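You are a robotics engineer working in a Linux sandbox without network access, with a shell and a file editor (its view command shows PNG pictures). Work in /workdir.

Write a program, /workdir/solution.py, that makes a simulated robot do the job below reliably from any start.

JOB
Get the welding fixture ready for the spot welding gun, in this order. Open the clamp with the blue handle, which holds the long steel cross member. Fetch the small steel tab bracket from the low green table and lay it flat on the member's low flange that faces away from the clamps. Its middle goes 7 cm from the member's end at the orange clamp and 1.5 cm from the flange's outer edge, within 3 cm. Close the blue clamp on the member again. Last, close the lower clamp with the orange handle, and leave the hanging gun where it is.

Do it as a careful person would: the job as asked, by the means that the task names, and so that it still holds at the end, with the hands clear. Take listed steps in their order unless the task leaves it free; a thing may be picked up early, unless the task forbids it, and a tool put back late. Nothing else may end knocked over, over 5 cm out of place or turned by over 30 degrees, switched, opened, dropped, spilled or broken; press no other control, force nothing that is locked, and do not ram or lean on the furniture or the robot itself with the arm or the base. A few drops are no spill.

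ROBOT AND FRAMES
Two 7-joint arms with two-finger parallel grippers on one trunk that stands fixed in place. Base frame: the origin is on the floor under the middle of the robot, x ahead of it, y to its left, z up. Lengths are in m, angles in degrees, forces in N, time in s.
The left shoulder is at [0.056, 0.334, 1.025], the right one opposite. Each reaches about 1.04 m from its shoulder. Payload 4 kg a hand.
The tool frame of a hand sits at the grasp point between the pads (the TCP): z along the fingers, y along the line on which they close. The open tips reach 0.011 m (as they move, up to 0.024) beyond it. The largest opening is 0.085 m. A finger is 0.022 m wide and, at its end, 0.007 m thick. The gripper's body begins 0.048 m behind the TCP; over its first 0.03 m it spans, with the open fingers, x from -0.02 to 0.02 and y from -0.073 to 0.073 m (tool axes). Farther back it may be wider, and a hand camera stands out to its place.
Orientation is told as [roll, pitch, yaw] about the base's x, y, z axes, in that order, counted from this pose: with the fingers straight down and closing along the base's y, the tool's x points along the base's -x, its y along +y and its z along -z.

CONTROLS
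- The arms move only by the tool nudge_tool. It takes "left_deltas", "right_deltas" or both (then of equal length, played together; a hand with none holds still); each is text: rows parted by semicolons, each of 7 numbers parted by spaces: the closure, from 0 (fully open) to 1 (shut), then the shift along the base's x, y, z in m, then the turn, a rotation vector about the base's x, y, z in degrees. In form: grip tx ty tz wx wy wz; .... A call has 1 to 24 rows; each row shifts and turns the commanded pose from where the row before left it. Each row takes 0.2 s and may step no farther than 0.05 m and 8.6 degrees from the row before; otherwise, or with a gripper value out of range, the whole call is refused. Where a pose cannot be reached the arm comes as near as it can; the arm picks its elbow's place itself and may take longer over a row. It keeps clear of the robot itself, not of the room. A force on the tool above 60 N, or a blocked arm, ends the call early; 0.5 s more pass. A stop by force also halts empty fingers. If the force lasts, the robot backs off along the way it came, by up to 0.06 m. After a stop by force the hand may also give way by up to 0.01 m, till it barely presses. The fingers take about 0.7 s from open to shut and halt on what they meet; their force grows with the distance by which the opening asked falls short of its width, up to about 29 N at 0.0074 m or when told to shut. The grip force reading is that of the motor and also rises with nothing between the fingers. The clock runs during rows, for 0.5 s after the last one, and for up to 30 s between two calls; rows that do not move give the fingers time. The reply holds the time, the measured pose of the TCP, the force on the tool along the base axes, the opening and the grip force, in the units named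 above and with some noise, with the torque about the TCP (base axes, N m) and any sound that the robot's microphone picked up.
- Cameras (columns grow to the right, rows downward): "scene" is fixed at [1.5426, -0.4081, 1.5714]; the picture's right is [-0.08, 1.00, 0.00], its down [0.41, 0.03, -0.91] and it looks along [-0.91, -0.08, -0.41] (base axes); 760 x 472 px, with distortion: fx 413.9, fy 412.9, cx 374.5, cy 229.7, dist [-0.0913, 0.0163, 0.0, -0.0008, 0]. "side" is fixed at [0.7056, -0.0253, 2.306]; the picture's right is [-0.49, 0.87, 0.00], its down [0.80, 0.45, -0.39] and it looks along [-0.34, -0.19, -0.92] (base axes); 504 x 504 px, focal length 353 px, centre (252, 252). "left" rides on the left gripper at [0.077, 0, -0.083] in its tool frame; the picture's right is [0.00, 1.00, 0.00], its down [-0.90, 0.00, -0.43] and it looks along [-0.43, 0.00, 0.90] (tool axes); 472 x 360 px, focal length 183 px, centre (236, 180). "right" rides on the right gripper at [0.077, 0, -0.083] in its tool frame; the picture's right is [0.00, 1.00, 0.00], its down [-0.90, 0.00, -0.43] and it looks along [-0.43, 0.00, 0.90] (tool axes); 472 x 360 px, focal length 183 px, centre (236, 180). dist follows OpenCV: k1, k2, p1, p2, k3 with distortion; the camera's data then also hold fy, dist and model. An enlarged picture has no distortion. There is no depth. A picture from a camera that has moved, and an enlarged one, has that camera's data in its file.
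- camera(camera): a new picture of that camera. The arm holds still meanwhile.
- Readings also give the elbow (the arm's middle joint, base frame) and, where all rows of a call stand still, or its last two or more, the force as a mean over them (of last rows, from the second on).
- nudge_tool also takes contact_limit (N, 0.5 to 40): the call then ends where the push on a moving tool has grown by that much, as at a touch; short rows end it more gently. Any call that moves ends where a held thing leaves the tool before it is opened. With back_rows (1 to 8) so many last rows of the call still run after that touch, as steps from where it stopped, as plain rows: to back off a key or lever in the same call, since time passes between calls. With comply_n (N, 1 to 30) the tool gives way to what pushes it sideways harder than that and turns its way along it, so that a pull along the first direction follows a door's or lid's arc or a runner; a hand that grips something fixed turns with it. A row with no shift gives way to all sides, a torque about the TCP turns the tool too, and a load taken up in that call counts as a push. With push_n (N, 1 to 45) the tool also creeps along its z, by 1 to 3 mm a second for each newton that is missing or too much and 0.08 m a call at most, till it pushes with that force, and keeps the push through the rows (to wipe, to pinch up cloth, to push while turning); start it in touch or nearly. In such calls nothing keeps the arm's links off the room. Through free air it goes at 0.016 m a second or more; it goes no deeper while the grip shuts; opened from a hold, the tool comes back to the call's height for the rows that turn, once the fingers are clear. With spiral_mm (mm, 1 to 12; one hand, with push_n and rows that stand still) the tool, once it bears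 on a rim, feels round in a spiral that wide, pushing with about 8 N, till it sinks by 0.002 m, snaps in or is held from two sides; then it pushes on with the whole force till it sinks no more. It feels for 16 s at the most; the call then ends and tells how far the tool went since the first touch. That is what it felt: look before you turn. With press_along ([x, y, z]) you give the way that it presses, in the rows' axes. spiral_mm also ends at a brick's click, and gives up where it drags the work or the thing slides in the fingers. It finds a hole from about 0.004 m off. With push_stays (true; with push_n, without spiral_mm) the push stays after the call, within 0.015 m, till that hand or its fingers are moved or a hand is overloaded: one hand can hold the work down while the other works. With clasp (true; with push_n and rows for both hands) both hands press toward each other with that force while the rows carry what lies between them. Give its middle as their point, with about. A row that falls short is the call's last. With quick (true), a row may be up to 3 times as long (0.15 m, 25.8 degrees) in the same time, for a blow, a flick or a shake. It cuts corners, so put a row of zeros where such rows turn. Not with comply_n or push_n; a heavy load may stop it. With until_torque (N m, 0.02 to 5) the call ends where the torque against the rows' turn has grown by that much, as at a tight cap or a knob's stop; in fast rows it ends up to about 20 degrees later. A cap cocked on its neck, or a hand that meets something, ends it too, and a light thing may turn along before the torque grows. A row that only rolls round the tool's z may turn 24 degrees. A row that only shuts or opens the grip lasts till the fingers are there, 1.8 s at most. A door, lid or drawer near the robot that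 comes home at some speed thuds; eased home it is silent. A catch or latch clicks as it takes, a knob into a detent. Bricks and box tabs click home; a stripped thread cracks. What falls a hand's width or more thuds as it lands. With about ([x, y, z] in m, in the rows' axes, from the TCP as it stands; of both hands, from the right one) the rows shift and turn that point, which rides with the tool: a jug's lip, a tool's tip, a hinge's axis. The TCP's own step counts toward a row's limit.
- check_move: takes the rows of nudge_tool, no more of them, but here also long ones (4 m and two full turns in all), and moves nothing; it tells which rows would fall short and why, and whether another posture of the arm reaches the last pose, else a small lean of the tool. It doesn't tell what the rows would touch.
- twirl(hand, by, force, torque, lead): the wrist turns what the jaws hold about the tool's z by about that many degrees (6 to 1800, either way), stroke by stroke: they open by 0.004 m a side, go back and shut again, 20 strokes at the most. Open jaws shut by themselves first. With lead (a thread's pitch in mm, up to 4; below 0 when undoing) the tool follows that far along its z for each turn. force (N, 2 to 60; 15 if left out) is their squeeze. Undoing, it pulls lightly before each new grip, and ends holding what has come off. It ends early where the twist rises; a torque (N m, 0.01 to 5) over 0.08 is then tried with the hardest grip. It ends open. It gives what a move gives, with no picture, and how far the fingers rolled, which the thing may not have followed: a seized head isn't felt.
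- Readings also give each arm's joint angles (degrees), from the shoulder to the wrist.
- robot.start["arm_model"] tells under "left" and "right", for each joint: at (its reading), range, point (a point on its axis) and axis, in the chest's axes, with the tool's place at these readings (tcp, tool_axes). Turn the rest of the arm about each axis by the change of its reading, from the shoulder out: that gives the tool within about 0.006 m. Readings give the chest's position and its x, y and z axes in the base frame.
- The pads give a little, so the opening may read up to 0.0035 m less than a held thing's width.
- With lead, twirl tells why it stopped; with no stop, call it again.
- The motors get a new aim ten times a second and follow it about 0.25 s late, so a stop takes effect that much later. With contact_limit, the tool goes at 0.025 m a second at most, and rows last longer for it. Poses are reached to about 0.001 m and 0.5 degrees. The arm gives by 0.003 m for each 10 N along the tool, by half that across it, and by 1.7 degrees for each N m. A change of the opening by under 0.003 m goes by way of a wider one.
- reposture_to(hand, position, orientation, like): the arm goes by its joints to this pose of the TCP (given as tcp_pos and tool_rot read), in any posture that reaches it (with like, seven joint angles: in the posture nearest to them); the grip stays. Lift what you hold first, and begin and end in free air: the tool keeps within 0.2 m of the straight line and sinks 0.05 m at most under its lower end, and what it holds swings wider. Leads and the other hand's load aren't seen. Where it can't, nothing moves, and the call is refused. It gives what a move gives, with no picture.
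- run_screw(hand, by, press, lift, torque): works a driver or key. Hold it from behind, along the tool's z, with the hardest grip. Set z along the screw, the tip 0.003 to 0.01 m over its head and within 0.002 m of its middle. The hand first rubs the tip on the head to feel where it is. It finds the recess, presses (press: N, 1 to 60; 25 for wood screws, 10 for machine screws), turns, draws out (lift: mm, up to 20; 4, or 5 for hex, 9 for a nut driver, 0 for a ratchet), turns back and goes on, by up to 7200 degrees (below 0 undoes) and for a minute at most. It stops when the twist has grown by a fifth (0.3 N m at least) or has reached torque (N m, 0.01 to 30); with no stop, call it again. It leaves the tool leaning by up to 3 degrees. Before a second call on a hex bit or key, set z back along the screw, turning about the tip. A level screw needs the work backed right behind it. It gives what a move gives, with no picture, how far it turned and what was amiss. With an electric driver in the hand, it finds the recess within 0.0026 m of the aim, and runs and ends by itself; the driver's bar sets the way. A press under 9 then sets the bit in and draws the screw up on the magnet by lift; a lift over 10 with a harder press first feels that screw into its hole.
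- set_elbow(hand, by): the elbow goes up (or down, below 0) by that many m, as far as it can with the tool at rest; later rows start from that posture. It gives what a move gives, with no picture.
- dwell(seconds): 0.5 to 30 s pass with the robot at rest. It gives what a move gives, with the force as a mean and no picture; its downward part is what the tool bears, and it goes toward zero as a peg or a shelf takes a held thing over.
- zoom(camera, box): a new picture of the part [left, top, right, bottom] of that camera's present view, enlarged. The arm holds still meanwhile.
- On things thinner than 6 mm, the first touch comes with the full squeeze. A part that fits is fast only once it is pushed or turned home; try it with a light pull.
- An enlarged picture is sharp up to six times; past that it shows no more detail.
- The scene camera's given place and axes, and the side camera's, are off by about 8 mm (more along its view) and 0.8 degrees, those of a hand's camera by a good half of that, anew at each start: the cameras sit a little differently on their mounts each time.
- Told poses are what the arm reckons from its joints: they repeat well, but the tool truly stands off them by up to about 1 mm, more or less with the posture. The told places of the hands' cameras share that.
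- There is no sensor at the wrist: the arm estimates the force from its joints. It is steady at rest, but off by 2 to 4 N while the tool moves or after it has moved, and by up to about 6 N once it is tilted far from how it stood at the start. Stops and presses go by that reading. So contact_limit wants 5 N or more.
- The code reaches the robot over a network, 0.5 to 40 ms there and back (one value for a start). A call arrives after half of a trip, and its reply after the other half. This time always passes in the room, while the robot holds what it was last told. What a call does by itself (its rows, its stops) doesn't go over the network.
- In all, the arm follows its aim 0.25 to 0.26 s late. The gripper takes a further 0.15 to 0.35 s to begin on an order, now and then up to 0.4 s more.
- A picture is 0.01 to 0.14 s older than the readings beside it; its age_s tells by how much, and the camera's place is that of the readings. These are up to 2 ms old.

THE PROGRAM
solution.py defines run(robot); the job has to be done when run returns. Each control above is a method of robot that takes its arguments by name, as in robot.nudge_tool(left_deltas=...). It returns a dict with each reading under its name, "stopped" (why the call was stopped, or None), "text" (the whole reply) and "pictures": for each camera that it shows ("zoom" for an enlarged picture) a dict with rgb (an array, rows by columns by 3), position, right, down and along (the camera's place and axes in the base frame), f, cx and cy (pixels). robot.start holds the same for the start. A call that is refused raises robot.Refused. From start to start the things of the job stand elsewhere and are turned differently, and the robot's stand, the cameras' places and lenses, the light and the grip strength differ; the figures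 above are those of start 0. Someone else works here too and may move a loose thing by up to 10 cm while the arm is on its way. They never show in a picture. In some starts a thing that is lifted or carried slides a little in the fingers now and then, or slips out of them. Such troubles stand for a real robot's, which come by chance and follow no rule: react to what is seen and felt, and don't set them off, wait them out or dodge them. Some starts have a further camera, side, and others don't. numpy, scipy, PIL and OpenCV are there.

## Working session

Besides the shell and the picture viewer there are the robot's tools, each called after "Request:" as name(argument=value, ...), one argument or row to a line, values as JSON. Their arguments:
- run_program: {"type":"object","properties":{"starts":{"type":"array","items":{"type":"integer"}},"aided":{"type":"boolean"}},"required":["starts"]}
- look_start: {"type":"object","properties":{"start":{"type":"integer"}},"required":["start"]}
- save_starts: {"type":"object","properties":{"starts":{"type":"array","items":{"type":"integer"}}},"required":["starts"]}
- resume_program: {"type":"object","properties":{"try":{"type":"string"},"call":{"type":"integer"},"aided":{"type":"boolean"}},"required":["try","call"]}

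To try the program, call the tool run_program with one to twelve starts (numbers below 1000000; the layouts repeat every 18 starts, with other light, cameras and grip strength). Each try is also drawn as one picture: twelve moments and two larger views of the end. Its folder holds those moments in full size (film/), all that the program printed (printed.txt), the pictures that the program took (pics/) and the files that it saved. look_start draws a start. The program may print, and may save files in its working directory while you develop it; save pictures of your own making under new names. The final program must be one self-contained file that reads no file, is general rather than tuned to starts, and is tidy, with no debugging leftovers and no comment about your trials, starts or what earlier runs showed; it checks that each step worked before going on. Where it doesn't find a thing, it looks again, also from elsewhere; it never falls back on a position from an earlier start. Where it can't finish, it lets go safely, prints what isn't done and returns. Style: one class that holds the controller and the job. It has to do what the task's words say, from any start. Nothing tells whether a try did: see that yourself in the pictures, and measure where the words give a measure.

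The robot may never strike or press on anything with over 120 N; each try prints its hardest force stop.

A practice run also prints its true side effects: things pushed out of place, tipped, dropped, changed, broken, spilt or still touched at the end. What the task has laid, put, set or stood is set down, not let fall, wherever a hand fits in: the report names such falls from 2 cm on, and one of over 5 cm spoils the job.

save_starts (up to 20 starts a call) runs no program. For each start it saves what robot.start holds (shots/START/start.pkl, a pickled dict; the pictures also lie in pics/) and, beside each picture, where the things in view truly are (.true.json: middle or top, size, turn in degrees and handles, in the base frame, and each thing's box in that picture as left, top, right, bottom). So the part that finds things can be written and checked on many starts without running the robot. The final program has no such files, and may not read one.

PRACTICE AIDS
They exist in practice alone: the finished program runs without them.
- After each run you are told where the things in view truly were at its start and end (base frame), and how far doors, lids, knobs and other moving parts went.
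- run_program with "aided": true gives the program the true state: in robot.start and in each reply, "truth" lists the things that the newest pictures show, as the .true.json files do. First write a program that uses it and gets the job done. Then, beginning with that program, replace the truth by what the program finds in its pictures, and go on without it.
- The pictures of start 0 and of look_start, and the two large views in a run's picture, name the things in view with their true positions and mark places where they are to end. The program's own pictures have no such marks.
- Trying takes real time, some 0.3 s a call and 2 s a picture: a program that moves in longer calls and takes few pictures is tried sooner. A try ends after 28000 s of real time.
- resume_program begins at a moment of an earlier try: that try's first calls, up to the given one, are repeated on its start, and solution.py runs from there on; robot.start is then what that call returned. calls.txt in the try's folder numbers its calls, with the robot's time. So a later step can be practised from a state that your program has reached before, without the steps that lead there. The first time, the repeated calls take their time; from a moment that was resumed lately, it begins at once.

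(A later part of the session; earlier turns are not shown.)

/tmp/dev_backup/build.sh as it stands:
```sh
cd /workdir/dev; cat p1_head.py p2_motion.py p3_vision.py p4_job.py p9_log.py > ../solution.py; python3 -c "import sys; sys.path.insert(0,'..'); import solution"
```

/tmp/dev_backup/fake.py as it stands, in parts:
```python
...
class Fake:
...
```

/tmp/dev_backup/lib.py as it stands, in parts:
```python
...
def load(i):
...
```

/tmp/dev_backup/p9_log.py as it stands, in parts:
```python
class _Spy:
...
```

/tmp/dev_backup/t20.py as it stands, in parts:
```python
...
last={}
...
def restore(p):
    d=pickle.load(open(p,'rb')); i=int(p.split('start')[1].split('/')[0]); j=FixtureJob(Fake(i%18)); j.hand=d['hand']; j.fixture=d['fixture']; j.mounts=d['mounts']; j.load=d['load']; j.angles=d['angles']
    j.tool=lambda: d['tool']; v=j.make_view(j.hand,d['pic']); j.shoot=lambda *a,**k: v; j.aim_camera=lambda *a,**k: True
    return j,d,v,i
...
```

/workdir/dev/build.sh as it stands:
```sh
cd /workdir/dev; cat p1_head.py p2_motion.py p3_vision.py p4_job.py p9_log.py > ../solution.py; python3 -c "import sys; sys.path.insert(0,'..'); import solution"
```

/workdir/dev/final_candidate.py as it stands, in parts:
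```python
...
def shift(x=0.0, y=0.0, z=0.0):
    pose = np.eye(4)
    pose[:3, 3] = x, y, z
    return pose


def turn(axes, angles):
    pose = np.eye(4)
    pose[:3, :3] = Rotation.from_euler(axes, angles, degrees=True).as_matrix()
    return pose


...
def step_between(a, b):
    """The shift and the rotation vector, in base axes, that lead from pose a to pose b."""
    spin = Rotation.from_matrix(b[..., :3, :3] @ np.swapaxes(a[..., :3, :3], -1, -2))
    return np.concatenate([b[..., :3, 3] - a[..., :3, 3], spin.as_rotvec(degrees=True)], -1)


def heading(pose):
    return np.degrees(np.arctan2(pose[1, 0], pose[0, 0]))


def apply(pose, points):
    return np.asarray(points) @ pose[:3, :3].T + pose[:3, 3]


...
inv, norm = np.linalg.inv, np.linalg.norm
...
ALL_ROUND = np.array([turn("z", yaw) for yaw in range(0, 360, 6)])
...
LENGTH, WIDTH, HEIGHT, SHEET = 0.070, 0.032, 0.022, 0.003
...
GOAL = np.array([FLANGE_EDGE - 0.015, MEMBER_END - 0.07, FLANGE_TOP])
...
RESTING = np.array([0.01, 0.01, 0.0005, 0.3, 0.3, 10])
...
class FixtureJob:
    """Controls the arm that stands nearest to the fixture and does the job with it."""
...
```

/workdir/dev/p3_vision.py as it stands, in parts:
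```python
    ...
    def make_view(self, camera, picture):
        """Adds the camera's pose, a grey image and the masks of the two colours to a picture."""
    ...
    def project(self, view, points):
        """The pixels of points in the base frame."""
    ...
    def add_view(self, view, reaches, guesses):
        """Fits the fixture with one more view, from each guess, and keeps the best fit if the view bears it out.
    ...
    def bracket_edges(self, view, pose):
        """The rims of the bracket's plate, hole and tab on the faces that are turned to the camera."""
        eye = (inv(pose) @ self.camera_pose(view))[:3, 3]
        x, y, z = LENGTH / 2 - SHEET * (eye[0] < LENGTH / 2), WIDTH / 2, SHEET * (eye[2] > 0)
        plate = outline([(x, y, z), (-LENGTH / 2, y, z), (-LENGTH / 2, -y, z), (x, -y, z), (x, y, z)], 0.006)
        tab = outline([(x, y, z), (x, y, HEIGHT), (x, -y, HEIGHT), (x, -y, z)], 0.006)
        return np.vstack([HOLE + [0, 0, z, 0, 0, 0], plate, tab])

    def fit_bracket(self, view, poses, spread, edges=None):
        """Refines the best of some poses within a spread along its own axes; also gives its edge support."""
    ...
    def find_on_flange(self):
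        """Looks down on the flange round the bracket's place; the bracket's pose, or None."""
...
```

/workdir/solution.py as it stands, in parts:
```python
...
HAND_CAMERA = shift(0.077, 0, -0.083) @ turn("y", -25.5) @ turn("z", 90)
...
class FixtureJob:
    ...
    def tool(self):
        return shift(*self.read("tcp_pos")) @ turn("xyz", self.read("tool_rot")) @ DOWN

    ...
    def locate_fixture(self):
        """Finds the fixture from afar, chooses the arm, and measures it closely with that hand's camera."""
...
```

Request:
run_program(
  starts=[59,61],
  aided=true,
)

```text
start 59: the program ran to its end; ended at 196 s after 80 calls; force stops 0; side effects: none; picture: runs/027_start59/film.png
truly, at the start (base frame, m): blue clamp handle middle [0.451, -0.75, 1.278], turned to -0.0 degrees (shut 0.0, open 88.0); steel tab bracket middle [0.654, -0.505, 0.591], turned 90.0 degrees; weld spot on the fixture's member top [0.638, -0.622, 1.068], turned 90.0 degrees; orange clamp handle middle [0.463, -0.407, 0.88], turned to 88.0 degrees (shut 0.0, open 88.0); orange clamp arm middle [0.463, -0.488, 0.936], turned to 88.0 degrees (shut -3.0, open 91.0); rack roller middle [0.625, 0.573, 0.882], turned to 0.0 degrees (shut 0.0, open 360.0); rack roller middle [0.625, 0.67, 0.903], turned to 0.0 degrees (shut 0.0, open 360.0); rack roller middle [0.625, 0.475, 0.861], turned to -2.0 degrees (shut 0.0, open 360.0); rack roller middle [0.625, 0.768, 0.924], turned to 0.0 degrees (shut 0.0, open 360.0); rack roller middle [0.625, 0.377, 0.841], turned to -1.9 degrees (shut 0.0, open 360.0); steel cross member middle [0.58, -0.71, 1.084], turned 90.0 degrees; blue clamp arm middle [0.539, -0.75, 1.185], turned to -0.2 degrees (shut -3.0, open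 91.0)
truly, at the end (base frame, m): blue clamp handle middle [0.451, -0.75, 1.278], turned to -0.0 degrees (shut 0.0, open 88.0); steel tab bracket middle [0.64, -0.618, 1.078], turned 89.0 degrees; weld spot on the fixture's member top [0.638, -0.622, 1.068], turned 90.0 degrees; orange clamp handle middle [0.463, -0.486, 0.954], turned to -0.0 degrees (shut 0.0, open 88.0); orange clamp arm middle [0.463, -0.545, 0.875], turned to -0.6 degrees (shut -3.0, open 91.0); rack roller middle [0.625, 0.573, 0.882], turned to 0.0 degrees (shut 0.0, open 360.0); rack roller middle [0.625, 0.67, 0.903], turned to 0.0 degrees (shut 0.0, open 360.0); rack roller middle [0.625, 0.475, 0.861], turned to -2.0 degrees (shut 0.0, open 360.0); rack roller middle [0.625, 0.768, 0.924], turned to 0.0 degrees (shut 0.0, open 360.0); rack roller middle [0.625, 0.377, 0.841], turned to -1.9 degrees (shut 0.0, open 360.0); steel cross member middle [0.58, -0.71, 1.084], turned 90.0 degrees; blue clamp arm middle [0.539, -0.75, 1.185], turned to -0.2 degrees (shut -3.0, open 91.0)
truly, parts that move: blue clamp handle turns from 0 (shut) to 88 (open) degrees: -0 at the start, -0 to 88 on the way, -0 at the end; orange clamp handle turns from 0 (shut) to 88 (open) degrees: 88 at the start, 0 to 88 on the way, -0 at the end; orange clamp arm turns from -3 (shut) to 91 (open) degrees: 88 at the start, -0.6 to 88 on the way, -0.6 at the end; rack roller turns from 0 (shut) to 360 (open) degrees: 0 at the start, 0 to 0 on the way, 0 at the end; rack roller turns from 0 (shut) to 360 (open) degrees: 0 at the start, 0 to 0 on the way, 0 at the end; rack roller turns from 0 (shut) to 360 (open) degrees: -2 at the start, -2 to -2 on the way, -2 at the end; rack roller turns from 0 (shut) to 360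 (open) degrees: 0 at the start, 0 to 0 on the way, 0 at the end; rack roller turns from 0 (shut) to 360 (open) degrees: -1.9 at the start, -1.9 to -1.9 on the way, -1.9 at the end
Not done: the last check (the bracket is no longer seen in its place).

start 61: the program ran to its end; ended at 214 s after 76 calls; force stops 0; side effects: none; picture: runs/027_start61/film.png
truly, at the start (base frame, m): blue clamp handle middle [0.637, 0.142, 1.278], turned to -0.0 degrees (shut 0.0, open 88.0); steel tab bracket middle [0.642, 0.477, 0.591], turned 135.0 degrees; weld spot on the fixture's member top [0.679, 0.365, 1.068], turned 135.0 degrees; orange clamp handle middle [0.403, 0.393, 0.88], turned to 88.0 degrees (shut 0.0, open 88.0); orange clamp arm middle [0.46, 0.336, 0.936], turned to 88.0 degrees (shut -3.0, open 91.0); steel cross member middle [0.7, 0.262, 1.084], turned 135.0 degrees; blue clamp arm middle [0.699, 0.204, 1.185], turned to -0.2 degrees (shut -3.0, open 91.0)
truly, at the end (base frame, m): blue clamp handle middle [0.637, 0.142, 1.278], turned to -0.0 degrees (shut 0.0, open 88.0); steel tab bracket middle [0.679, 0.368, 1.078], turned 135.0 degrees; weld spot on the fixture's member top [0.679, 0.365, 1.068], turned 135.0 degrees; orange clamp handle middle [0.459, 0.337, 0.954], turned to -0.0 degrees (shut 0.0, open 88.0); orange clamp arm middle [0.501, 0.295, 0.875], turned to -0.6 degrees (shut -3.0, open 91.0); steel cross member middle [0.7, 0.262, 1.084], turned 135.0 degrees; blue clamp arm middle [0.699, 0.204, 1.185], turned to -0.2 degrees (shut -3.0, open 91.0)
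truly, parts that move: blue clamp handle turns from 0 (shut) to 88 (open) degrees: -0 at the start, -0 to 87.8 on the way, -0 at the end; orange clamp handle turns from 0 (shut) to 88 (open) degrees: 88 at the start, -0 to 88 on the way, -0 at the end; orange clamp arm turns from -3 (shut) to 91 (open) degrees: 88 at the start, -0.6 to 88 on the way, -0.6 at the end; blue clamp arm turns from -3 (shut) to 91 (open) degrees: -0.2 at the start, -0.2 to 87.6 on the way, -0.2 at the end; rack roller turns from 0 (shut) to 360 (open) degrees: -1.7 at the start, -1.7 to -1.7 on the way, -1.7 at the end
```

```bash
cd /workdir/runs/027_start59 && tail -12 calls.txt; ls pics | tail -8; cat /workdir/dev/tile.py; f=$(ls pics/*.png | tail -1); cat ${f%.png}.json; cp $f /tmp/last.png
```

```text
69 166.8 s nudge_tool
70 170.5 s nudge_tool
71 175.1 s nudge_tool
72 177.0 s nudge_tool
73 179.1 s nudge_tool
74 179.2 s camera
75 182.0 s reposture_to
76 184.4 s reposture_to
77 184.5 s zoom
78 186.6 s nudge_tool
79 194.9 s reposture_to
80 195.8 s reposture_to
066_zoom.json
066_zoom.png
083_zoom.json
083_zoom.png
096_right.json
096_right.png
100_zoom.json
100_zoom.png
import sys,cv2,numpy as np,os
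out=sys.argv[1]; n=int(sys.argv[2]); H=int(sys.argv[3]); fs=sys.argv[4:]
ims=[]
for f in fs:
    im=cv2.imread(f); im=cv2.resize(im,(int(im.shape[1]*H/im.shape[0]),H),interpolation=cv2.INTER_AREA if H<im.shape[0] else cv2.INTER_CUBIC)
    if os.environ.get('G'): im=(255*(im/255.)**float(os.environ['G'])).astype(np.uint8)
    cv2.putText(im,'/'.join(f.split('/')[1:]).replace('pics/','').replace('.png',''),(3,14),0,0.45,(0,255,255),1); ims.append(im)
rows=[np.hstack(ims[i:i+n]) for i in range(0,len(ims),n)]
W=max(r.shape[1] for r in rows)
cv2.imwrite(out,np.vstack([np.pad(r,((0,0),(0,W-r.shape[1]),(0,0))) for r in rows]))
{"position": [0.6188, -0.4672, 1.2811], "right": [-0.0586, -0.846, 0.5299], "down": [-0.931, 0.2379, 0.2768], "along": [-0.3602, -0.4771, -0.8016], "f": 480.6, "cx": 257.0, "cy": 436.2, "age_s": 0.044}
```

View /tmp/last.png

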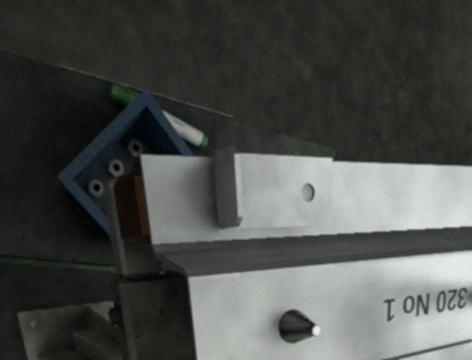

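```bash
cd /workdir/runs && echo flange; grep -h " flange " 02[2-5]*/log.txt | sed -E 's/.* flange ([0-9.]+).*/\1/' | sort -n | tr '\n' ' '; echo; echo near; grep -h " near " 02[2-5]*/log.txt | grep "1\.07" | sed -E 's/.* near ([0-9.]+).*/\1/' | sort -n | tr '\n' ' '; echo; echo table near;  grep -h " near " 02[2-5]*/log.txt | grep -v "1\.07" | sed -E 's/.* near ([0-9.]+).*/\1/' | sort -n | tr '\n' ' '; echo; ls */find_on_flange*.pkl | wc -l; ls */look_near*.pkl | wc -l; ls */set_clamp*.pkl | wc -l; cd ../dev; for t in t20 t21 t22 t23 t24 t25 t26; do echo "== $t"; head -c 500 $t.py; done
```

```text
flange
0.49 0.51 0.53 0.54 0.54 0.55 0.56 0.56 0.56 0.57 0.57 0.57 0.57 0.58 0.58 0.58 0.58 0.59 0.59 0.6 0.6 0.6 0.61 0.61 0.62 0.62 0.62 0.64 0.66 0.66 0.66 0.69 
near
0.4 0.41 0.44 0.46 0.47 0.47 0.48 0.48 0.49 0.5 0.5 0.5 0.52 0.52 0.52 0.53 0.53 0.53 0.53 0.53 0.54 0.54 0.54 0.55 0.57 0.58 0.59 0.59 0.6 0.6 0.61 0.62 0.68 0.68 
table near
0.51 0.54 0.55 0.58 0.59 0.59 0.59 0.6 0.6 0.6 0.6 0.6 0.61 0.61 0.61 0.62 0.63 0.63 0.64 0.64 0.64 0.64 0.64 0.64 0.65 0.65 0.65 0.66 0.66 0.66 0.66 0.67 0.67 0.67 0.69 0.7 0.71 0.72 0.74 
15
34
43
== t20
from fake import *
from solution import *
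import solution as S, pickle, glob
np.set_printoptions(suppress=True,linewidth=200)
last={}
FixtureJob.note=lambda s,*a: last.update(a=a)
def restore(p):
    d=pickle.load(open(p,'rb')); i=int(p.split('start')[1].split('/')[0]); j=FixtureJob(Fake(i%18)); j.hand=d['hand']; j.fixture=d['fixture']; j.mounts=d['mounts']; j.load=d['load']; j.angles=d['angles']
    j.tool=lambda: d['tool']; v=j.make_view(j.hand,d['pic']); j.shoot=lambda *a,**k: v; j.aim_camera== t21
from t20 import *
D=[restore(p) for p in sorted(glob.glob('/workdir/runs/02[4-9]*/look_in_hand*.pkl'))]
N=[restore(p) for p in sorted(glob.glob('/workdir/runs/02[4-9]*/look_near*.pkl'))]
for hx,r in ((-.02,.004),(-.0185,.004),(-.018,.004),(-.0175,.004),(-.017,.004),(-.018,.0042)):
  S.HOLE=np.array([(hx + r * np.cos(a), r * np.sin(a), 0, -np.sin(a), np.cos(a), 0) for a in np.arange(12) * np.pi / 6])
  for G in ([.001,.002,.002,2,1,1],[.002,.002,.002,2,1,1]):
    S.GRIPPED=np.array(G); E=[]
    f== t22
# Monte Carlo of a moved bracket
from t15 import *
import pickle,glob,multiprocessing as mp
from t20 import restore
j0,d,v,_=restore(glob.glob('/workdir/runs/024_start50/find_on_table*.pkl')[0]); j0.note_clutter(v); C=apply(inv(j0.fixture),j0.clutter[:,:3])
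print(C.min(0),C.max(0))
def f(a):
    i,seed=a; rng=np.random.default_rng(seed*100+i)
    r=Fake(i); r.s['stopped']=None; j=Dry(r); j.fixture=r.F; j.hand='left' if apply(j.fixture,GOAL)[1]>0 else 'right'; j.doubt=.0017
    j.plans=[];j.hops=== t23
from t20 import *
ims=[]
for p in sorted(glob.glob('/workdir/runs/024*/find_on_table*.pkl'))[:15]:
    j,d,v,i=restore(p); j.note_clutter(v); C=apply(inv(j.fixture),j.clutter[:,:3])
    print(i,len(C),*((C.min(0).round(3),C.max(0).round(3)) if len(C) else ()),[(k,apply(inv(j.fixture),t['centre']).round(3).tolist(),t['size'],round(t['yaw']-heading(j.fixture))) for k,t in d['T'].items() if 'bin' in k or 'marker' in k])
    im=np.ascontiguousarray(((v['rgb'][:,:,::-1]/255.)**.6*255).astype(np.uint8== t24
from t20 import *
S.TABLE_GRID=np.stack(np.broadcast_arrays(*np.mgrid[0.0:0.6:0.0015, -0.35:0.4:0.0015], TABLE_TOP), -1)
ims=[]
for n in (55,71,56):
    j,d,v,i=restore(sorted(glob.glob(f'/workdir/runs/024_start{n}/find_on_table*.pkl'))[0])
    im=np.dstack([j.table_map(v,v['rgb'][:,:,c],0) for c in (2,1,0)]); im=np.ascontiguousarray(np.clip((im/255)**.6*330-40,0,255).astype(np.uint8))
    for x in np.arange(0,.6,.1):
        for y in np.arange(-.3,.4,.1):
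            p=(int((y+.35)/.0015),int(x== t25
# other stands
import t15, fake, lib, io, contextlib, multiprocessing as mp
from t15 import *
def f(a):
    x,y,yaw=a; F=inv(shift(x,y)@turn('z',yaw)); old=lib.load
    def load(i):
        s,T,_=old(i); return s,T,F
    fake.load=load; g=apply(F,GOAL)
    with contextlib.redirect_stdout(io.StringIO()): j=dry(17 if g[1]<0 else 3,1,shift(.27,.21,TABLE_TOP)@turn('z',90))
    return f"{a} goal {g[:2].round(2)} {j.hand} {[int(p[0]*1000) for p in j.plans]} {[e for e in j.ev if not e[0].isdigit()]}"
i== t26
# other stands, the other hand for the bracket
import t15, fake, lib, multiprocessing as mp
from t15 import *
def f(a):
    x,y,yaw,bx=a; F=inv(shift(x,y)@turn('z',yaw)); old=lib.load
    fake.load=lambda i: (*old(i)[:2],F); g=apply(F,GOAL); out=[]
    for hand in HANDS:
        r=Fake(17 if g[1]<0 else 3); r.s['stopped']=None; j=Dry(r); j.fixture=F; j.hand=hand; j.doubt=.002
        j.plans=[];j.hops=0;j.ev=[];j.len=[]; j.angles['blue']=OPEN; j.stage='c'; j.w=.002; tried=[]
        B=F@shift(bx
```

```bash
cd /workdir/dev && cat t20.py | head -20; sh build.sh; ls ../runs/027_start59/pics | grep png | tr '\n' ' '; cat > t29.py <<'E'
from t20 import *
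import json
def pic(p):
    d=json.load(open(p+'.json')); d['rgb']=cv2.imread(p+'.png')[:,:,::-1]; return d
r=Fake(59); j=FixtureJob(r); j.hand='right'; j.fixture=r.F
D='/workdir/runs/027_start59/pics/'
for f in sorted(glob.glob(D+'*.png'))[4:9]:
    v=j.make_view('right',pic(f[:-4])); print(f[-14:],j.add_view(v,(0.02,0.015),[j.fixture]),last['a'])
print(step_between(r.F,j.fixture).round(4),j.mounts)
v=j.make_view('right',pic(D+'100_zoom')); j.shoot=lambda *a,**k:v; j.aim_camera=lambda *a:True
j.find_on_flange(); a=last['a']; print(apply(inv(j.fixture),a[1][:3,3]),heading(a[1]),a[2:])
T=shift(.64,-.618,1.068)@turn('z',89)
p,s=j.fit_bracket(v,T[None],RESTING); print(apply(inv(j.fixture),p[:3,3]),heading(p),s)
im=cv2.resize(v['rgb'][:,:,::-1],None,fx=2,fy=2)
for P,c in ((a[1],(0,0,255)),(p,(0,255,0))):
    for u in j.project(v,apply(P,j.bracket_edges(v,P)[:,:3])): cv2.circle(im,tuple(int(x) for x in u*2+1),2,c,-1)
cv2.imwrite('/tmp/o.png',im)
pickle.dump(dict(pic={k:v[k] for k in ('rgb','position','right','down','along','f','cx','cy')},hand='right',tool=np.eye(4),load=None,fixture=j.fixture,mounts=j.mounts,T={'steel tab bracket':dict(centre=[.64,-.618,1.078],yaw=89,tilt=0)},angles=j.angles,expected=None),open('/workdir/runs/027_start59/find_on_flange_077.pkl','wb'))
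E
python3 t29.py
```

```text
from fake import *
from solution import *
import solution as S, pickle, glob
np.set_printoptions(suppress=True,linewidth=200)
last={}
FixtureJob.note=lambda s,*a: last.update(a=a)
def restore(p):
    d=pickle.load(open(p,'rb')); i=int(p.split('start')[1].split('/')[0]); j=FixtureJob(Fake(i%18)); j.hand=d['hand']; j.fixture=d['fixture']; j.mounts=d['mounts']; j.load=d['load']; j.angles=d['angles']
    j.tool=lambda: d['tool']; v=j.make_view(j.hand,d['pic']); j.shoot=lambda *a,**k: v; j.aim_camera=lambda *a,**k: True
    return j,d,v,i
if __name__=='__main__':
  D=[restore(p) for p in sorted(glob.glob('/workdir/runs/02[4-9]*/look_in_hand*.pkl'))]
  for G in ([.0005,.005,.004,6,2,2],[.002,.005,.004,6,2,2],[.002,.002,.002,2,2,1],[.001,.001,.001,1,1,.5],[.0005,.0005,.0005,.3,.5,.3],[.0003,.0002,.0003,.15,.3,.2]):
    S.GRIPPED=np.array(G); E=[]
    for k,(j,d,v,i) in enumerate(D):
        j.load=d['load'] if k%2==0 else D[k-1][0].load
        j.look_in_hand(); P=d['tool']@j.load; t=d['T']['steel tab bracket']
        E.append([*(P[:3,:3].T@(apply(P,[0,0,.011])-t['centre']))*1000,np.degrees(np.arccos(P[2,2]))-t['tilt'],last['a'][3]])
    E=np.array(E); print(G,'mean',E.mean(0).round(1),'rms',np.sqrt((E**2).mean(0)).round(1),'max',abs(E).max(0).round(1),E[:,4].min())
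000_left.png 000_right.png 000_scene.png 000_side.png 003_right.png 004_right.png 009_zoom.png 013_zoom.png 030_zoom.png 036_right.png 037_zoom.png 042_zoom.png 045_right.png 046_zoom.png 050_zoom.png 058_zoom.png 060_zoom.png 066_zoom.png 083_zoom.png 096_right.png 100_zoom.png /003_right.png True ('view', 'right', [1.25], np.float64(0.0096))
/004_right.png True ('view', 'right', [1.25], np.float64(0.0093))
s/009_zoom.png True ('view', 'right', [1.43], np.float64(0.0057))
s/013_zoom.png True ('view', 'right', [1.46], np.float64(0.0025))
s/030_zoom.png False ('view', 'right', [0.0], np.float64(0.0025))
[-0.0034  0.0034  0.0019  0.      0.     -0.3035] {'right': array([ 0.00300182,  0.00890842, -0.00697393, -0.05143144, -0.1216827 ,  0.35420791])}
[0.19032692 0.09545523 1.06805072] -93.69841147454616 ('flange', np.float64(0.43))
[0.19184323 0.13119758 1.06615071] 89.62904227953825 0.5799851313788432
```

View /tmp/o.png

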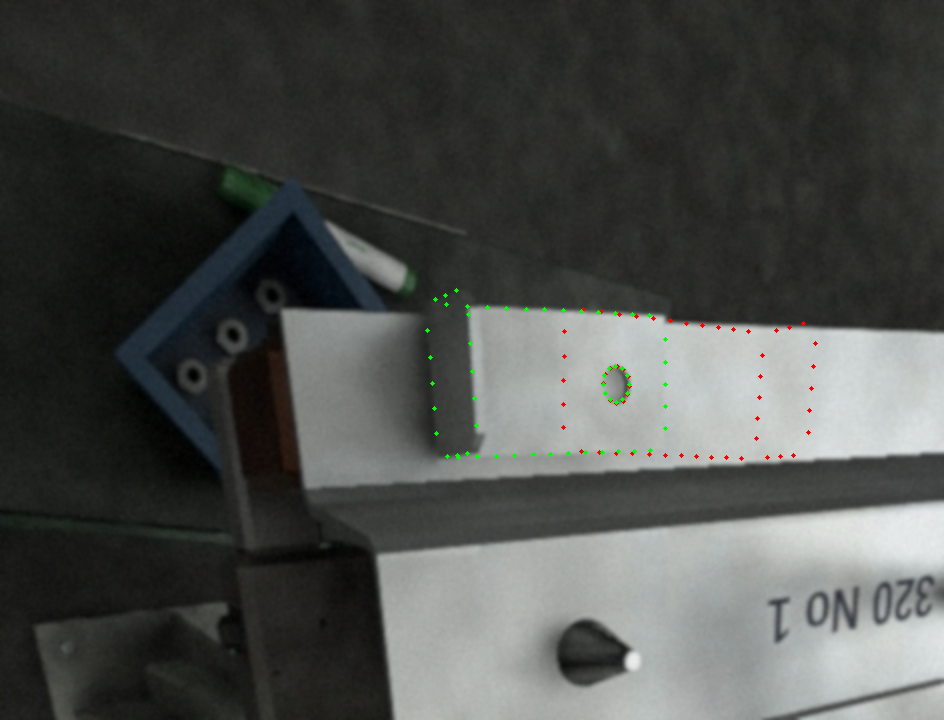

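```bash
cd /workdir/dev && cat > t30.py <<'E'
from t20 import *
import multiprocessing as mp, json
def cross(e): return e[abs(e[:,1])<WIDTH/2-1e-4]
def search(j,v,n,only):
    spots=np.array([j.fixture @ shift(*GOAL) @ shift(x, y) for x, y in itertools.product(np.arange(-0.015, 0.016, 0.003), np.arange(-0.09, 0.07, 0.003))])
    fits=[]
    for turns in np.split(np.roll(ALL_ROUND,7 if n==4 else 0,0),n):
        poses=(spots[:,None]@turns).reshape(-1,4,4)
        mid=j.fixture@shift(*GOAL)@turns[len(turns)//2]
        p,s=j.fit_bracket(v,poses,RESTING,cross(j.bracket_edges(v,mid)) if only else None)
        if only==2: p,_=j.fit_bracket(v,p[None],RESTING)
        fits.append((p,s))
    return sorted(fits,key=lambda f:-f[1])
def f(p):
    j,d,v,i=restore(p); t=d['T'].get('steel tab bracket'); on=t is not None and t['centre'][2]>1
    if 'look_near' in p and not on: return
    if 'set_clamp' in p:
        px=j.project(v,apply(j.fixture@shift(*GOAL),[(0,-.05,0),(0,.05,0)]))
        if not ((px>0).all() and (px<[472,360]).all()) or (inv(j.fixture)@v['pose'])[2,3]<1.2: return
    out=f"{p[14:]:42s} {'ON ' if on else 'off'}"
    for n,only in ((1,0),(4,0),(4,1),(4,2)):
        F=search(j,v,n,only); e=norm(apply(F[0][0],[0,0,.011])-t['centre'])*1000 if on else -1
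        out+=f" | {F[0][1]:.2f} {e:4.0f}mm"+(f" 2nd {F[1][1]:.2f}" if n>1 else '')
    return out
P=sorted(glob.glob('/workdir/runs/*/find_on_flange*.pkl'))+sorted(glob.glob('/workdir/runs/*/look_near*.pkl'))+sorted(glob.glob('/workdir/runs/*/set_clamp*.pkl'))
with mp.Pool(4) as pool:
    for o in pool.imap(f,P):
        if o: print(o,flush=True)
E
nproc; time python3 t30.py
```

```text
2
024_start39/find_on_flange_069.pkl         ON  | 0.62    3mm | 0.62    3mm 2nd 0.48 | 0.57    3mm 2nd 0.37 | 0.57    3mm 2nd 0.37
024_start49/find_on_flange_067.pkl         ON  | 0.58    1mm | 0.58    1mm 2nd 0.41 | 0.55    1mm 2nd 0.43 | 0.55    1mm 2nd 0.43
024_start50/find_on_flange_067.pkl         ON  | 0.57    1mm | 0.57    1mm 2nd 0.47 | 0.58    1mm 2nd 0.46 | 0.58    1mm 2nd 0.46
024_start51/find_on_flange_066.pkl         ON  | 0.57    2mm | 0.57    2mm 2nd 0.49 | 0.55    2mm 2nd 0.46 | 0.55    2mm 2nd 0.46
024_start52/find_on_flange_069.pkl         ON  | 0.60    3mm | 0.60    3mm 2nd 0.50 | 0.57    3mm 2nd 0.42 | 0.57    3mm 2nd 0.42
024_start54/find_on_flange_068.pkl         ON  | 0.60    3mm | 0.60    3mm 2nd 0.41 | 0.53    3mm 2nd 0.33 | 0.53    2mm 2nd 0.33
024_start55/find_on_flange_068.pkl         ON  | 0.64    2mm | 0.64    2mm 2nd 0.48 | 0.63    2mm 2nd 0.42 | 0.63    2mm 2nd 0.42
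024_start56/find_on_flange_065.pkl         ON  | 0.68    3mm | 0.68    3mm 2nd 0.45 | 0.74    2mm 2nd 0.43 | 0.74    2mm 2nd 0.43
024_start56/find_on_flange_091.pkl         ON  | 0.75    2mm | 0.75    2mm 2nd 0.45 | 0.76    2mm 2nd 0.47 | 0.76    2mm 2nd 0.47
024_start57/find_on_flange_067.pkl         ON  | 0.63    2mm | 0.63    2mm 2nd 0.48 | 0.62    2mm 2nd 0.47 | 0.62    2mm 2nd 0.47
024_start58/find_on_flange_082.pkl         ON  | 0.62    1mm | 0.51    1mm 2nd 0.51 | 0.58    1mm 2nd 0.41 | 0.58    2mm 2nd 0.41
024_start63/find_on_flange_072.pkl         ON  | 0.63    3mm | 0.63    3mm 2nd 0.47 | 0.60    3mm 2nd 0.40 | 0.60    3mm 2nd 0.40
024_start71/find_on_flange_085.pkl         ON  | 0.57    2mm | 0.57    2mm 2nd 0.48 | 0.48    2mm 2nd 0.43 | 0.48    2mm 2nd 0.43
025_start59/find_on_flange_114.pkl         ON  | 0.57    4mm | 0.57    4mm 2nd 0.50 | 0.54    4mm 2nd 0.47 | 0.54    4mm 2nd 0.47
025_start61/find_on_flange_082.pkl         ON  | 0.56    5mm | 0.56    5mm 2nd 0.50 | 0.56    5mm 2nd 0.37 | 0.56    5mm 2nd 0.37
027_start59/find_on_flange_077.pkl         ON  | 0.43   34mm | 0.44    5mm 2nd 0.43 | 0.57    4mm 2nd 0.35 | 0.57    4mm 2nd 0.35
024_start39/look_near_042.pkl              ON  | 0.56    2mm | 0.56    2mm 2nd 0.38 | 0.57    2mm 2nd 0.52 | 0.57    2mm 2nd 0.52
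024_start49/look_near_040.pkl              ON  | 0.53    1mm | 0.53    1mm 2nd 0.34 | 0.54    2mm 2nd 0.36 | 0.54    1mm 2nd 0.36
024_start50/look_near_040.pkl              ON  | 0.49    1mm | 0.49    1mm 2nd 0.35 | 0.54    1mm 2nd 0.33 | 0.54    1mm 2nd 0.33
024_start51/look_near_040.pkl              ON  | 0.51    1mm | 0.51    1mm 2nd 0.36 | 0.53    1mm 2nd 0.35 | 0.53    1mm 2nd 0.35
024_start52/look_near_041.pkl              ON  | 0.68    2mm | 0.68    2mm 2nd 0.44 | 0.54    2mm 2nd 0.51 | 0.54    2mm 2nd 0.51
024_start54/look_near_041.pkl              ON  | 0.61    4mm | 0.61    4mm 2nd 0.45 | 0.57    4mm 2nd 0.50 | 0.57    4mm 2nd 0.50
024_start55/look_near_040.pkl              ON  | 0.64    2mm | 0.64    2mm 2nd 0.45 | 0.60    2mm 2nd 0.42 | 0.60    2mm 2nd 0.42
024_start56/look_near_057.pkl              ON  | 0.49    2mm | 0.49    2mm 2nd 0.46 | 0.49    2mm 2nd 0.42 | 0.49    2mm 2nd 0.42
024_start57/look_near_040.pkl              ON  | 0.73    1mm | 0.73    1mm 2nd 0.48 | 0.61    2mm 2nd 0.45 | 0.61    1mm 2nd 0.45
024_start58/look_near_054.pkl              ON  | 0.53    3mm | 0.53    3mm 2nd 0.37 | 0.59    3mm 2nd 0.35 | 0.59    3mm 2nd 0.35
024_start63/look_near_043.pkl              ON  | 0.59    2mm | 0.59    2mm 2nd 0.43 | 0.60    2mm 2nd 0.32 | 0.60    2mm 2nd 0.32
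024_start71/look_near_045.pkl              ON  | 0.59    3mm | 0.59    3mm 2nd 0.38 | 0.56    3mm 2nd 0.43 | 0.56    3mm 2nd 0.43
025_start59/look_near_068.pkl              ON  | 0.61    3mm | 0.61    3mm 2nd 0.38 | 0.59    4mm 2nd 0.34 | 0.59    3mm 2nd 0.34
025_start59/look_near_071.pkl              ON  | 0.59    4mm | 0.59    4mm 2nd 0.42 | 0.62    4mm 2nd 0.32 | 0.62    4mm 2nd 0.32
025_start59/look_near_084.pkl              ON  | 0.57    3mm | 0.57    3mm 2nd 0.38 | 0.55    3mm 2nd 0.44 | 0.55    3mm 2nd 0.44
025_start61/look_near_038.pkl              ON  | 0.59    4mm | 0.59    4mm 2nd 0.39 | 0.63    4mm 2nd 0.29 | 0.63    4mm 2nd 0.29
025_start61/look_near_041.pkl              ON  | 0.58    4mm | 0.58    4mm 2nd 0.40 | 0.61    4mm 2nd 0.37 | 0.61    4mm 2nd 0.37
025_start61/look_near_054.pkl              ON  | 0.58    4mm | 0.58    4mm 2nd 0.41 | 0.57    5mm 2nd 0.32 | 0.57    5mm 2nd 0.32
real	1m25.937s
user	2m38.131s
sys	0m9.862s
```

```bash
cd /workdir/dev && sh build.sh && cat >> ../solution.py <<'E'
def run(robot):
    j = FixtureJob(_Spy(robot)); j.locate_fixture()
    aim = j.aim_camera; seen = []
    j.aim_camera = lambda a, b, c: (aim(a, b, c, seen), seen.append(j.tool() @ HAND_CAMERA))
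    for _ in range(2): print(j.find_on_flange() is not None)
E
```

```text
(no output)
```

Request:
run_program(
  starts=[72,75,81,89],
  aided=true,
)

```text
start 72: the program ran to its end; ended at 38 s after 13 calls; force stops 0; side effects: none; picture: runs/028_start72/film.png
truly, at the start (base frame, m): blue clamp handle middle [0.451, -0.75, 1.278], turned to -0.0 degrees (shut 0.0, open 88.0); steel tab bracket middle [0.664, -0.513, 0.591], turned 90.0 degrees; weld spot on the fixture's member top [0.638, -0.622, 1.068], turned 90.0 degrees; orange clamp handle middle [0.463, -0.407, 0.88], turned to 88.0 degrees (shut 0.0, open 88.0); orange clamp arm middle [0.463, -0.488, 0.936], turned to 88.0 degrees (shut -3.0, open 91.0); rack roller middle [0.625, 0.573, 0.882], turned to 0.0 degrees (shut 0.0, open 360.0); rack roller middle [0.625, 0.67, 0.903], turned to 0.0 degrees (shut 0.0, open 360.0); rack roller middle [0.625, 0.475, 0.861], turned to -2.0 degrees (shut 0.0, open 360.0); rack roller middle [0.625, 0.768, 0.924], turned to 0.0 degrees (shut 0.0, open 360.0); rack roller middle [0.625, 0.377, 0.841], turned to -1.9 degrees (shut 0.0, open 360.0); steel cross member middle [0.58, -0.71, 1.084], turned 90.0 degrees; blue clamp arm middle [0.539, -0.75, 1.185], turned to -0.2 degrees (shut -3.0, open 91.0)
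truly, at the end (base frame, m): blue clamp handle middle [0.451, -0.75, 1.278], turned to -0.0 degrees (shut 0.0, open 88.0); steel tab bracket middle [0.664, -0.513, 0.591], turned 90.0 degrees; weld spot on the fixture's member top [0.638, -0.622, 1.068], turned 90.0 degrees; orange clamp handle middle [0.463, -0.407, 0.88], turned to 88.0 degrees (shut 0.0, open 88.0); blue clamp arm middle [0.539, -0.75, 1.185], turned to -0.2 degrees (shut -3.0, open 91.0); steel cross member middle [0.58, -0.71, 1.084], turned 90.0 degrees; orange clamp arm middle [0.463, -0.488, 0.936], turned to 88.0 degrees (shut -3.0, open 91.0); rack roller middle [0.625, 0.573, 0.882], turned to 0.0 degrees (shut 0.0, open 360.0); rack roller middle [0.625, 0.67, 0.903], turned to 0.0 degrees (shut 0.0, open 360.0); rack roller middle [0.625, 0.475, 0.861], turned to -2.0 degrees (shut 0.0, open 360.0); rack roller middle [0.625, 0.768, 0.924], turned to 0.0 degrees (shut 0.0, open 360.0); rack roller middle [0.625, 0.377, 0.841], turned to -1.9 degrees (shut 0.0, open 360.0)
truly, parts that move: blue clamp handle turns from 0 (shut) to 88 (open) degrees: -0 at the start, -0 to -0 on the way, -0 at the end; orange clamp handle turns from 0 (shut) to 88 (open) degrees: 88 at the start, 88 to 88 on the way, 88 at the end; orange clamp arm turns from -3 (shut) to 91 (open) degrees: 88 at the start, 88 to 88 on the way, 88 at the end; rack roller turns from 0 (shut) to 360 (open) degrees: 0 at the start, 0 to 0 on the way, 0 at the end; rack roller turns from 0 (shut) to 360 (open) degrees: 0 at the start, 0 to 0 on the way, 0 at the end; rack roller turns from 0 (shut) to 360 (open) degrees: -2 at the start, -2 to -2 on the way, -2 at the end; rack roller turns from 0 (shut) to 360 (open)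 degrees: 0 at the start, 0 to 0 on the way, 0 at the end; rack roller turns from 0 (shut) to 360 (open) degrees: -1.9 at the start, -1.9 to -1.9 on the way, -1.9 at the end
False
True

start 75: the program ran to its end; ended at 44 s after 14 calls; force stops 0; side effects: none; picture: runs/028_start75/film.png
truly, at the start (base frame, m): blue clamp handle middle [0.637, 0.142, 1.278], turned to -0.0 degrees (shut 0.0, open 88.0); steel tab bracket middle [0.742, 0.534, 0.591], turned 135.0 degrees; weld spot on the fixture's member top [0.679, 0.365, 1.068], turned 135.0 degrees; orange clamp handle middle [0.403, 0.393, 0.88], turned to 88.0 degrees (shut 0.0, open 88.0); orange clamp arm middle [0.46, 0.336, 0.936], turned to 88.0 degrees (shut -3.0, open 91.0); steel cross member middle [0.7, 0.262, 1.084], turned 135.0 degrees; blue clamp arm middle [0.699, 0.204, 1.185], turned to -0.2 degrees (shut -3.0, open 91.0)
truly, at the end (base frame, m): blue clamp handle middle [0.637, 0.142, 1.278], turned to -0.0 degrees (shut 0.0, open 88.0); steel tab bracket middle [0.742, 0.534, 0.591], turned 135.0 degrees; weld spot on the fixture's member top [0.679, 0.365, 1.068], turned 135.0 degrees; orange clamp handle middle [0.403, 0.393, 0.88], turned to 88.0 degrees (shut 0.0, open 88.0); steel cross member middle [0.7, 0.262, 1.084], turned 135.0 degrees; blue clamp arm middle [0.699, 0.204, 1.185], turned to -0.2 degrees (shut -3.0, open 91.0); orange clamp arm middle [0.46, 0.336, 0.936], turned to 88.0 degrees (shut -3.0, open 91.0)
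truly, parts that move: blue clamp handle turns from 0 (shut) to 88 (open) degrees: -0 at the start, -0 to -0 on the way, -0 at the end; orange clamp handle turns from 0 (shut) to 88 (open) degrees: 88 at the start, 88 to 88 on the way, 88 at the end; orange clamp arm turns from -3 (shut) to 91 (open) degrees: 88 at the start, 88 to 88 on the way, 88 at the end; blue clamp arm turns from -3 (shut) to 91 (open) degrees: -0.2 at the start, -0.2 to -0.2 on the way, -0.2 at the end
False
False

start 81: the program ran to its end; ended at 39 s after 13 calls; force stops 0; side effects: none; picture: runs/028_start81/film.png
truly, at the start (base frame, m): blue clamp handle middle [0.5, 0.601, 1.278], turned to -0.0 degrees (shut 0.0, open 88.0); steel tab bracket middle [0.291, 0.827, 0.591], turned -180.0 degrees; weld spot on the fixture's member top [0.372, 0.788, 1.068], turned -180.0 degrees; orange clamp handle middle [0.157, 0.613, 0.88], turned to 88.0 degrees (shut 0.0, open 88.0); orange clamp arm middle [0.238, 0.613, 0.936], turned to 88.0 degrees (shut -3.0, open 91.0); steel cross member middle [0.46, 0.73, 1.084], turned 180.0 degrees; blue clamp arm middle [0.5, 0.689, 1.185], turned to -0.2 degrees (shut -3.0, open 91.0)
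truly, at the end (base frame, m): blue clamp handle middle [0.5, 0.601, 1.278], turned to -0.0 degrees (shut 0.0, open 88.0); steel tab bracket middle [0.291, 0.827, 0.591], turned -180.0 degrees; weld spot on the fixture's member top [0.372, 0.788, 1.068], turned -180.0 degrees; orange clamp handle middle [0.157, 0.613, 0.88], turned to 88.0 degrees (shut 0.0, open 88.0); steel cross member middle [0.46, 0.73, 1.084], turned 180.0 degrees; blue clamp arm middle [0.5, 0.689, 1.185], turned to -0.2 degrees (shut -3.0, open 91.0); orange clamp arm middle [0.238, 0.613, 0.936], turned to 88.0 degrees (shut -3.0, open 91.0)
truly, parts that move: blue clamp handle turns from 0 (shut) to 88 (open) degrees: -0 at the start, -0 to -0 on the way, -0 at the end; orange clamp handle turns from 0 (shut) to 88 (open) degrees: 88 at the start, 88 to 88 on the way, 88 at the end; orange clamp arm turns from -3 (shut) to 91 (open) degrees: 88 at the start, 88 to 88 on the way, 88 at the end; blue clamp arm turns from -3 (shut) to 91 (open) degrees: -0.2 at the start, -0.2 to -0.2 on the way, -0.2 at the end
False
False

start 89: the program ran to its end; ended at 43 s after 18 calls; force stops 0; side effects: none; picture: runs/028_start89/film.png
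truly, at the start (base frame, m): blue clamp handle middle [0.451, -0.45, 1.278], turned to -0.0 degrees (shut 0.0, open 88.0); steel tab bracket middle [0.66, -0.232, 0.591], turned 90.0 degrees; weld spot on the fixture's member top [0.638, -0.322, 1.068], turned 90.0 degrees; orange clamp handle middle [0.463, -0.107, 0.88], turned to 88.0 degrees (shut 0.0, open 88.0); rack roller middle [0.625, 0.286, 0.757], turned to -1.7 degrees (shut 0.0, open 360.0); rack roller middle [0.625, 0.384, 0.778], turned to -1.8 degrees (shut 0.0, open 360.0); large blue tote middle [0.665, 0.517, 0.918], turned 82.0 degrees; blue clamp arm middle [0.539, -0.45, 1.185], turned to -0.2 degrees (shut -3.0, open 91.0); black crate middle [0.68, 0.456, 1.454], turned 68.0 degrees; rack roller middle [0.625, 0.481, 0.799], turned to -1.8 degrees (shut 0.0, open 360.0)
truly, at the end (base frame, m): blue clamp handle middle [0.451, -0.45, 1.278], turned to -0.0 degrees (shut 0.0, open 88.0); steel tab bracket middle [0.66, -0.232, 0.591], turned 90.0 degrees; weld spot on the fixture's member top [0.638, -0.322, 1.068], turned 90.0 degrees; orange clamp handle middle [0.463, -0.107, 0.88], turned to 88.0 degrees (shut 0.0, open 88.0); steel cross member middle [0.58, -0.41, 1.084], turned 90.0 degrees; blue clamp arm middle [0.539, -0.45, 1.185], turned to -0.2 degrees (shut -3.0, open 91.0); orange clamp arm middle [0.463, -0.188, 0.936], turned to 88.0 degrees (shut -3.0, open 91.0); rack roller middle [0.625, 0.286, 0.757], turned to -1.7 degrees (shut 0.0, open 360.0); rack roller middle [0.625, 0.384, 0.778], turned to -1.8 degrees (shut 0.0, open 360.0); large blue tote middle [0.665, 0.517, 0.918], turned 82.0 degrees; black crate middle [0.68, 0.456, 1.454], turned 68.0 degrees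; rack roller middle [0.625, 0.481, 0.799], turned to -1.8 degrees (shut 0.0, open 360.0)
truly, parts that move: blue clamp handle turns from 0 (shut) to 88 (open) degrees: -0 at the start, -0 to -0 on the way, -0 at the end; orange clamp handle turns from 0 (shut) to 88 (open) degrees: 88 at the start, 88 to 88 on the way, 88 at the end; rack roller turns from 0 (shut) to 360 (open) degrees: -1.7 at the start, -1.7 to -1.7 on the way, -1.7 at the end; rack roller turns from 0 (shut) to 360 (open) degrees: -1.8 at the start, -1.8 to -1.8 on the way, -1.8 at the end; blue clamp arm turns from -3 (shut) to 91 (open) degrees: -0.2 at the start, -0.2 to -0.2 on the way, -0.2 at the end; rack roller turns from 0 (shut) to 360 (open) degrees: -1.8 at the start, -1.8 to -1.8 on the way, -1.8 at the end; orange clamp arm turns from -3 (shut) to 91 (open) degrees: 88 at the start, 88 to 88 on the way, 88 at the end
False
False
```

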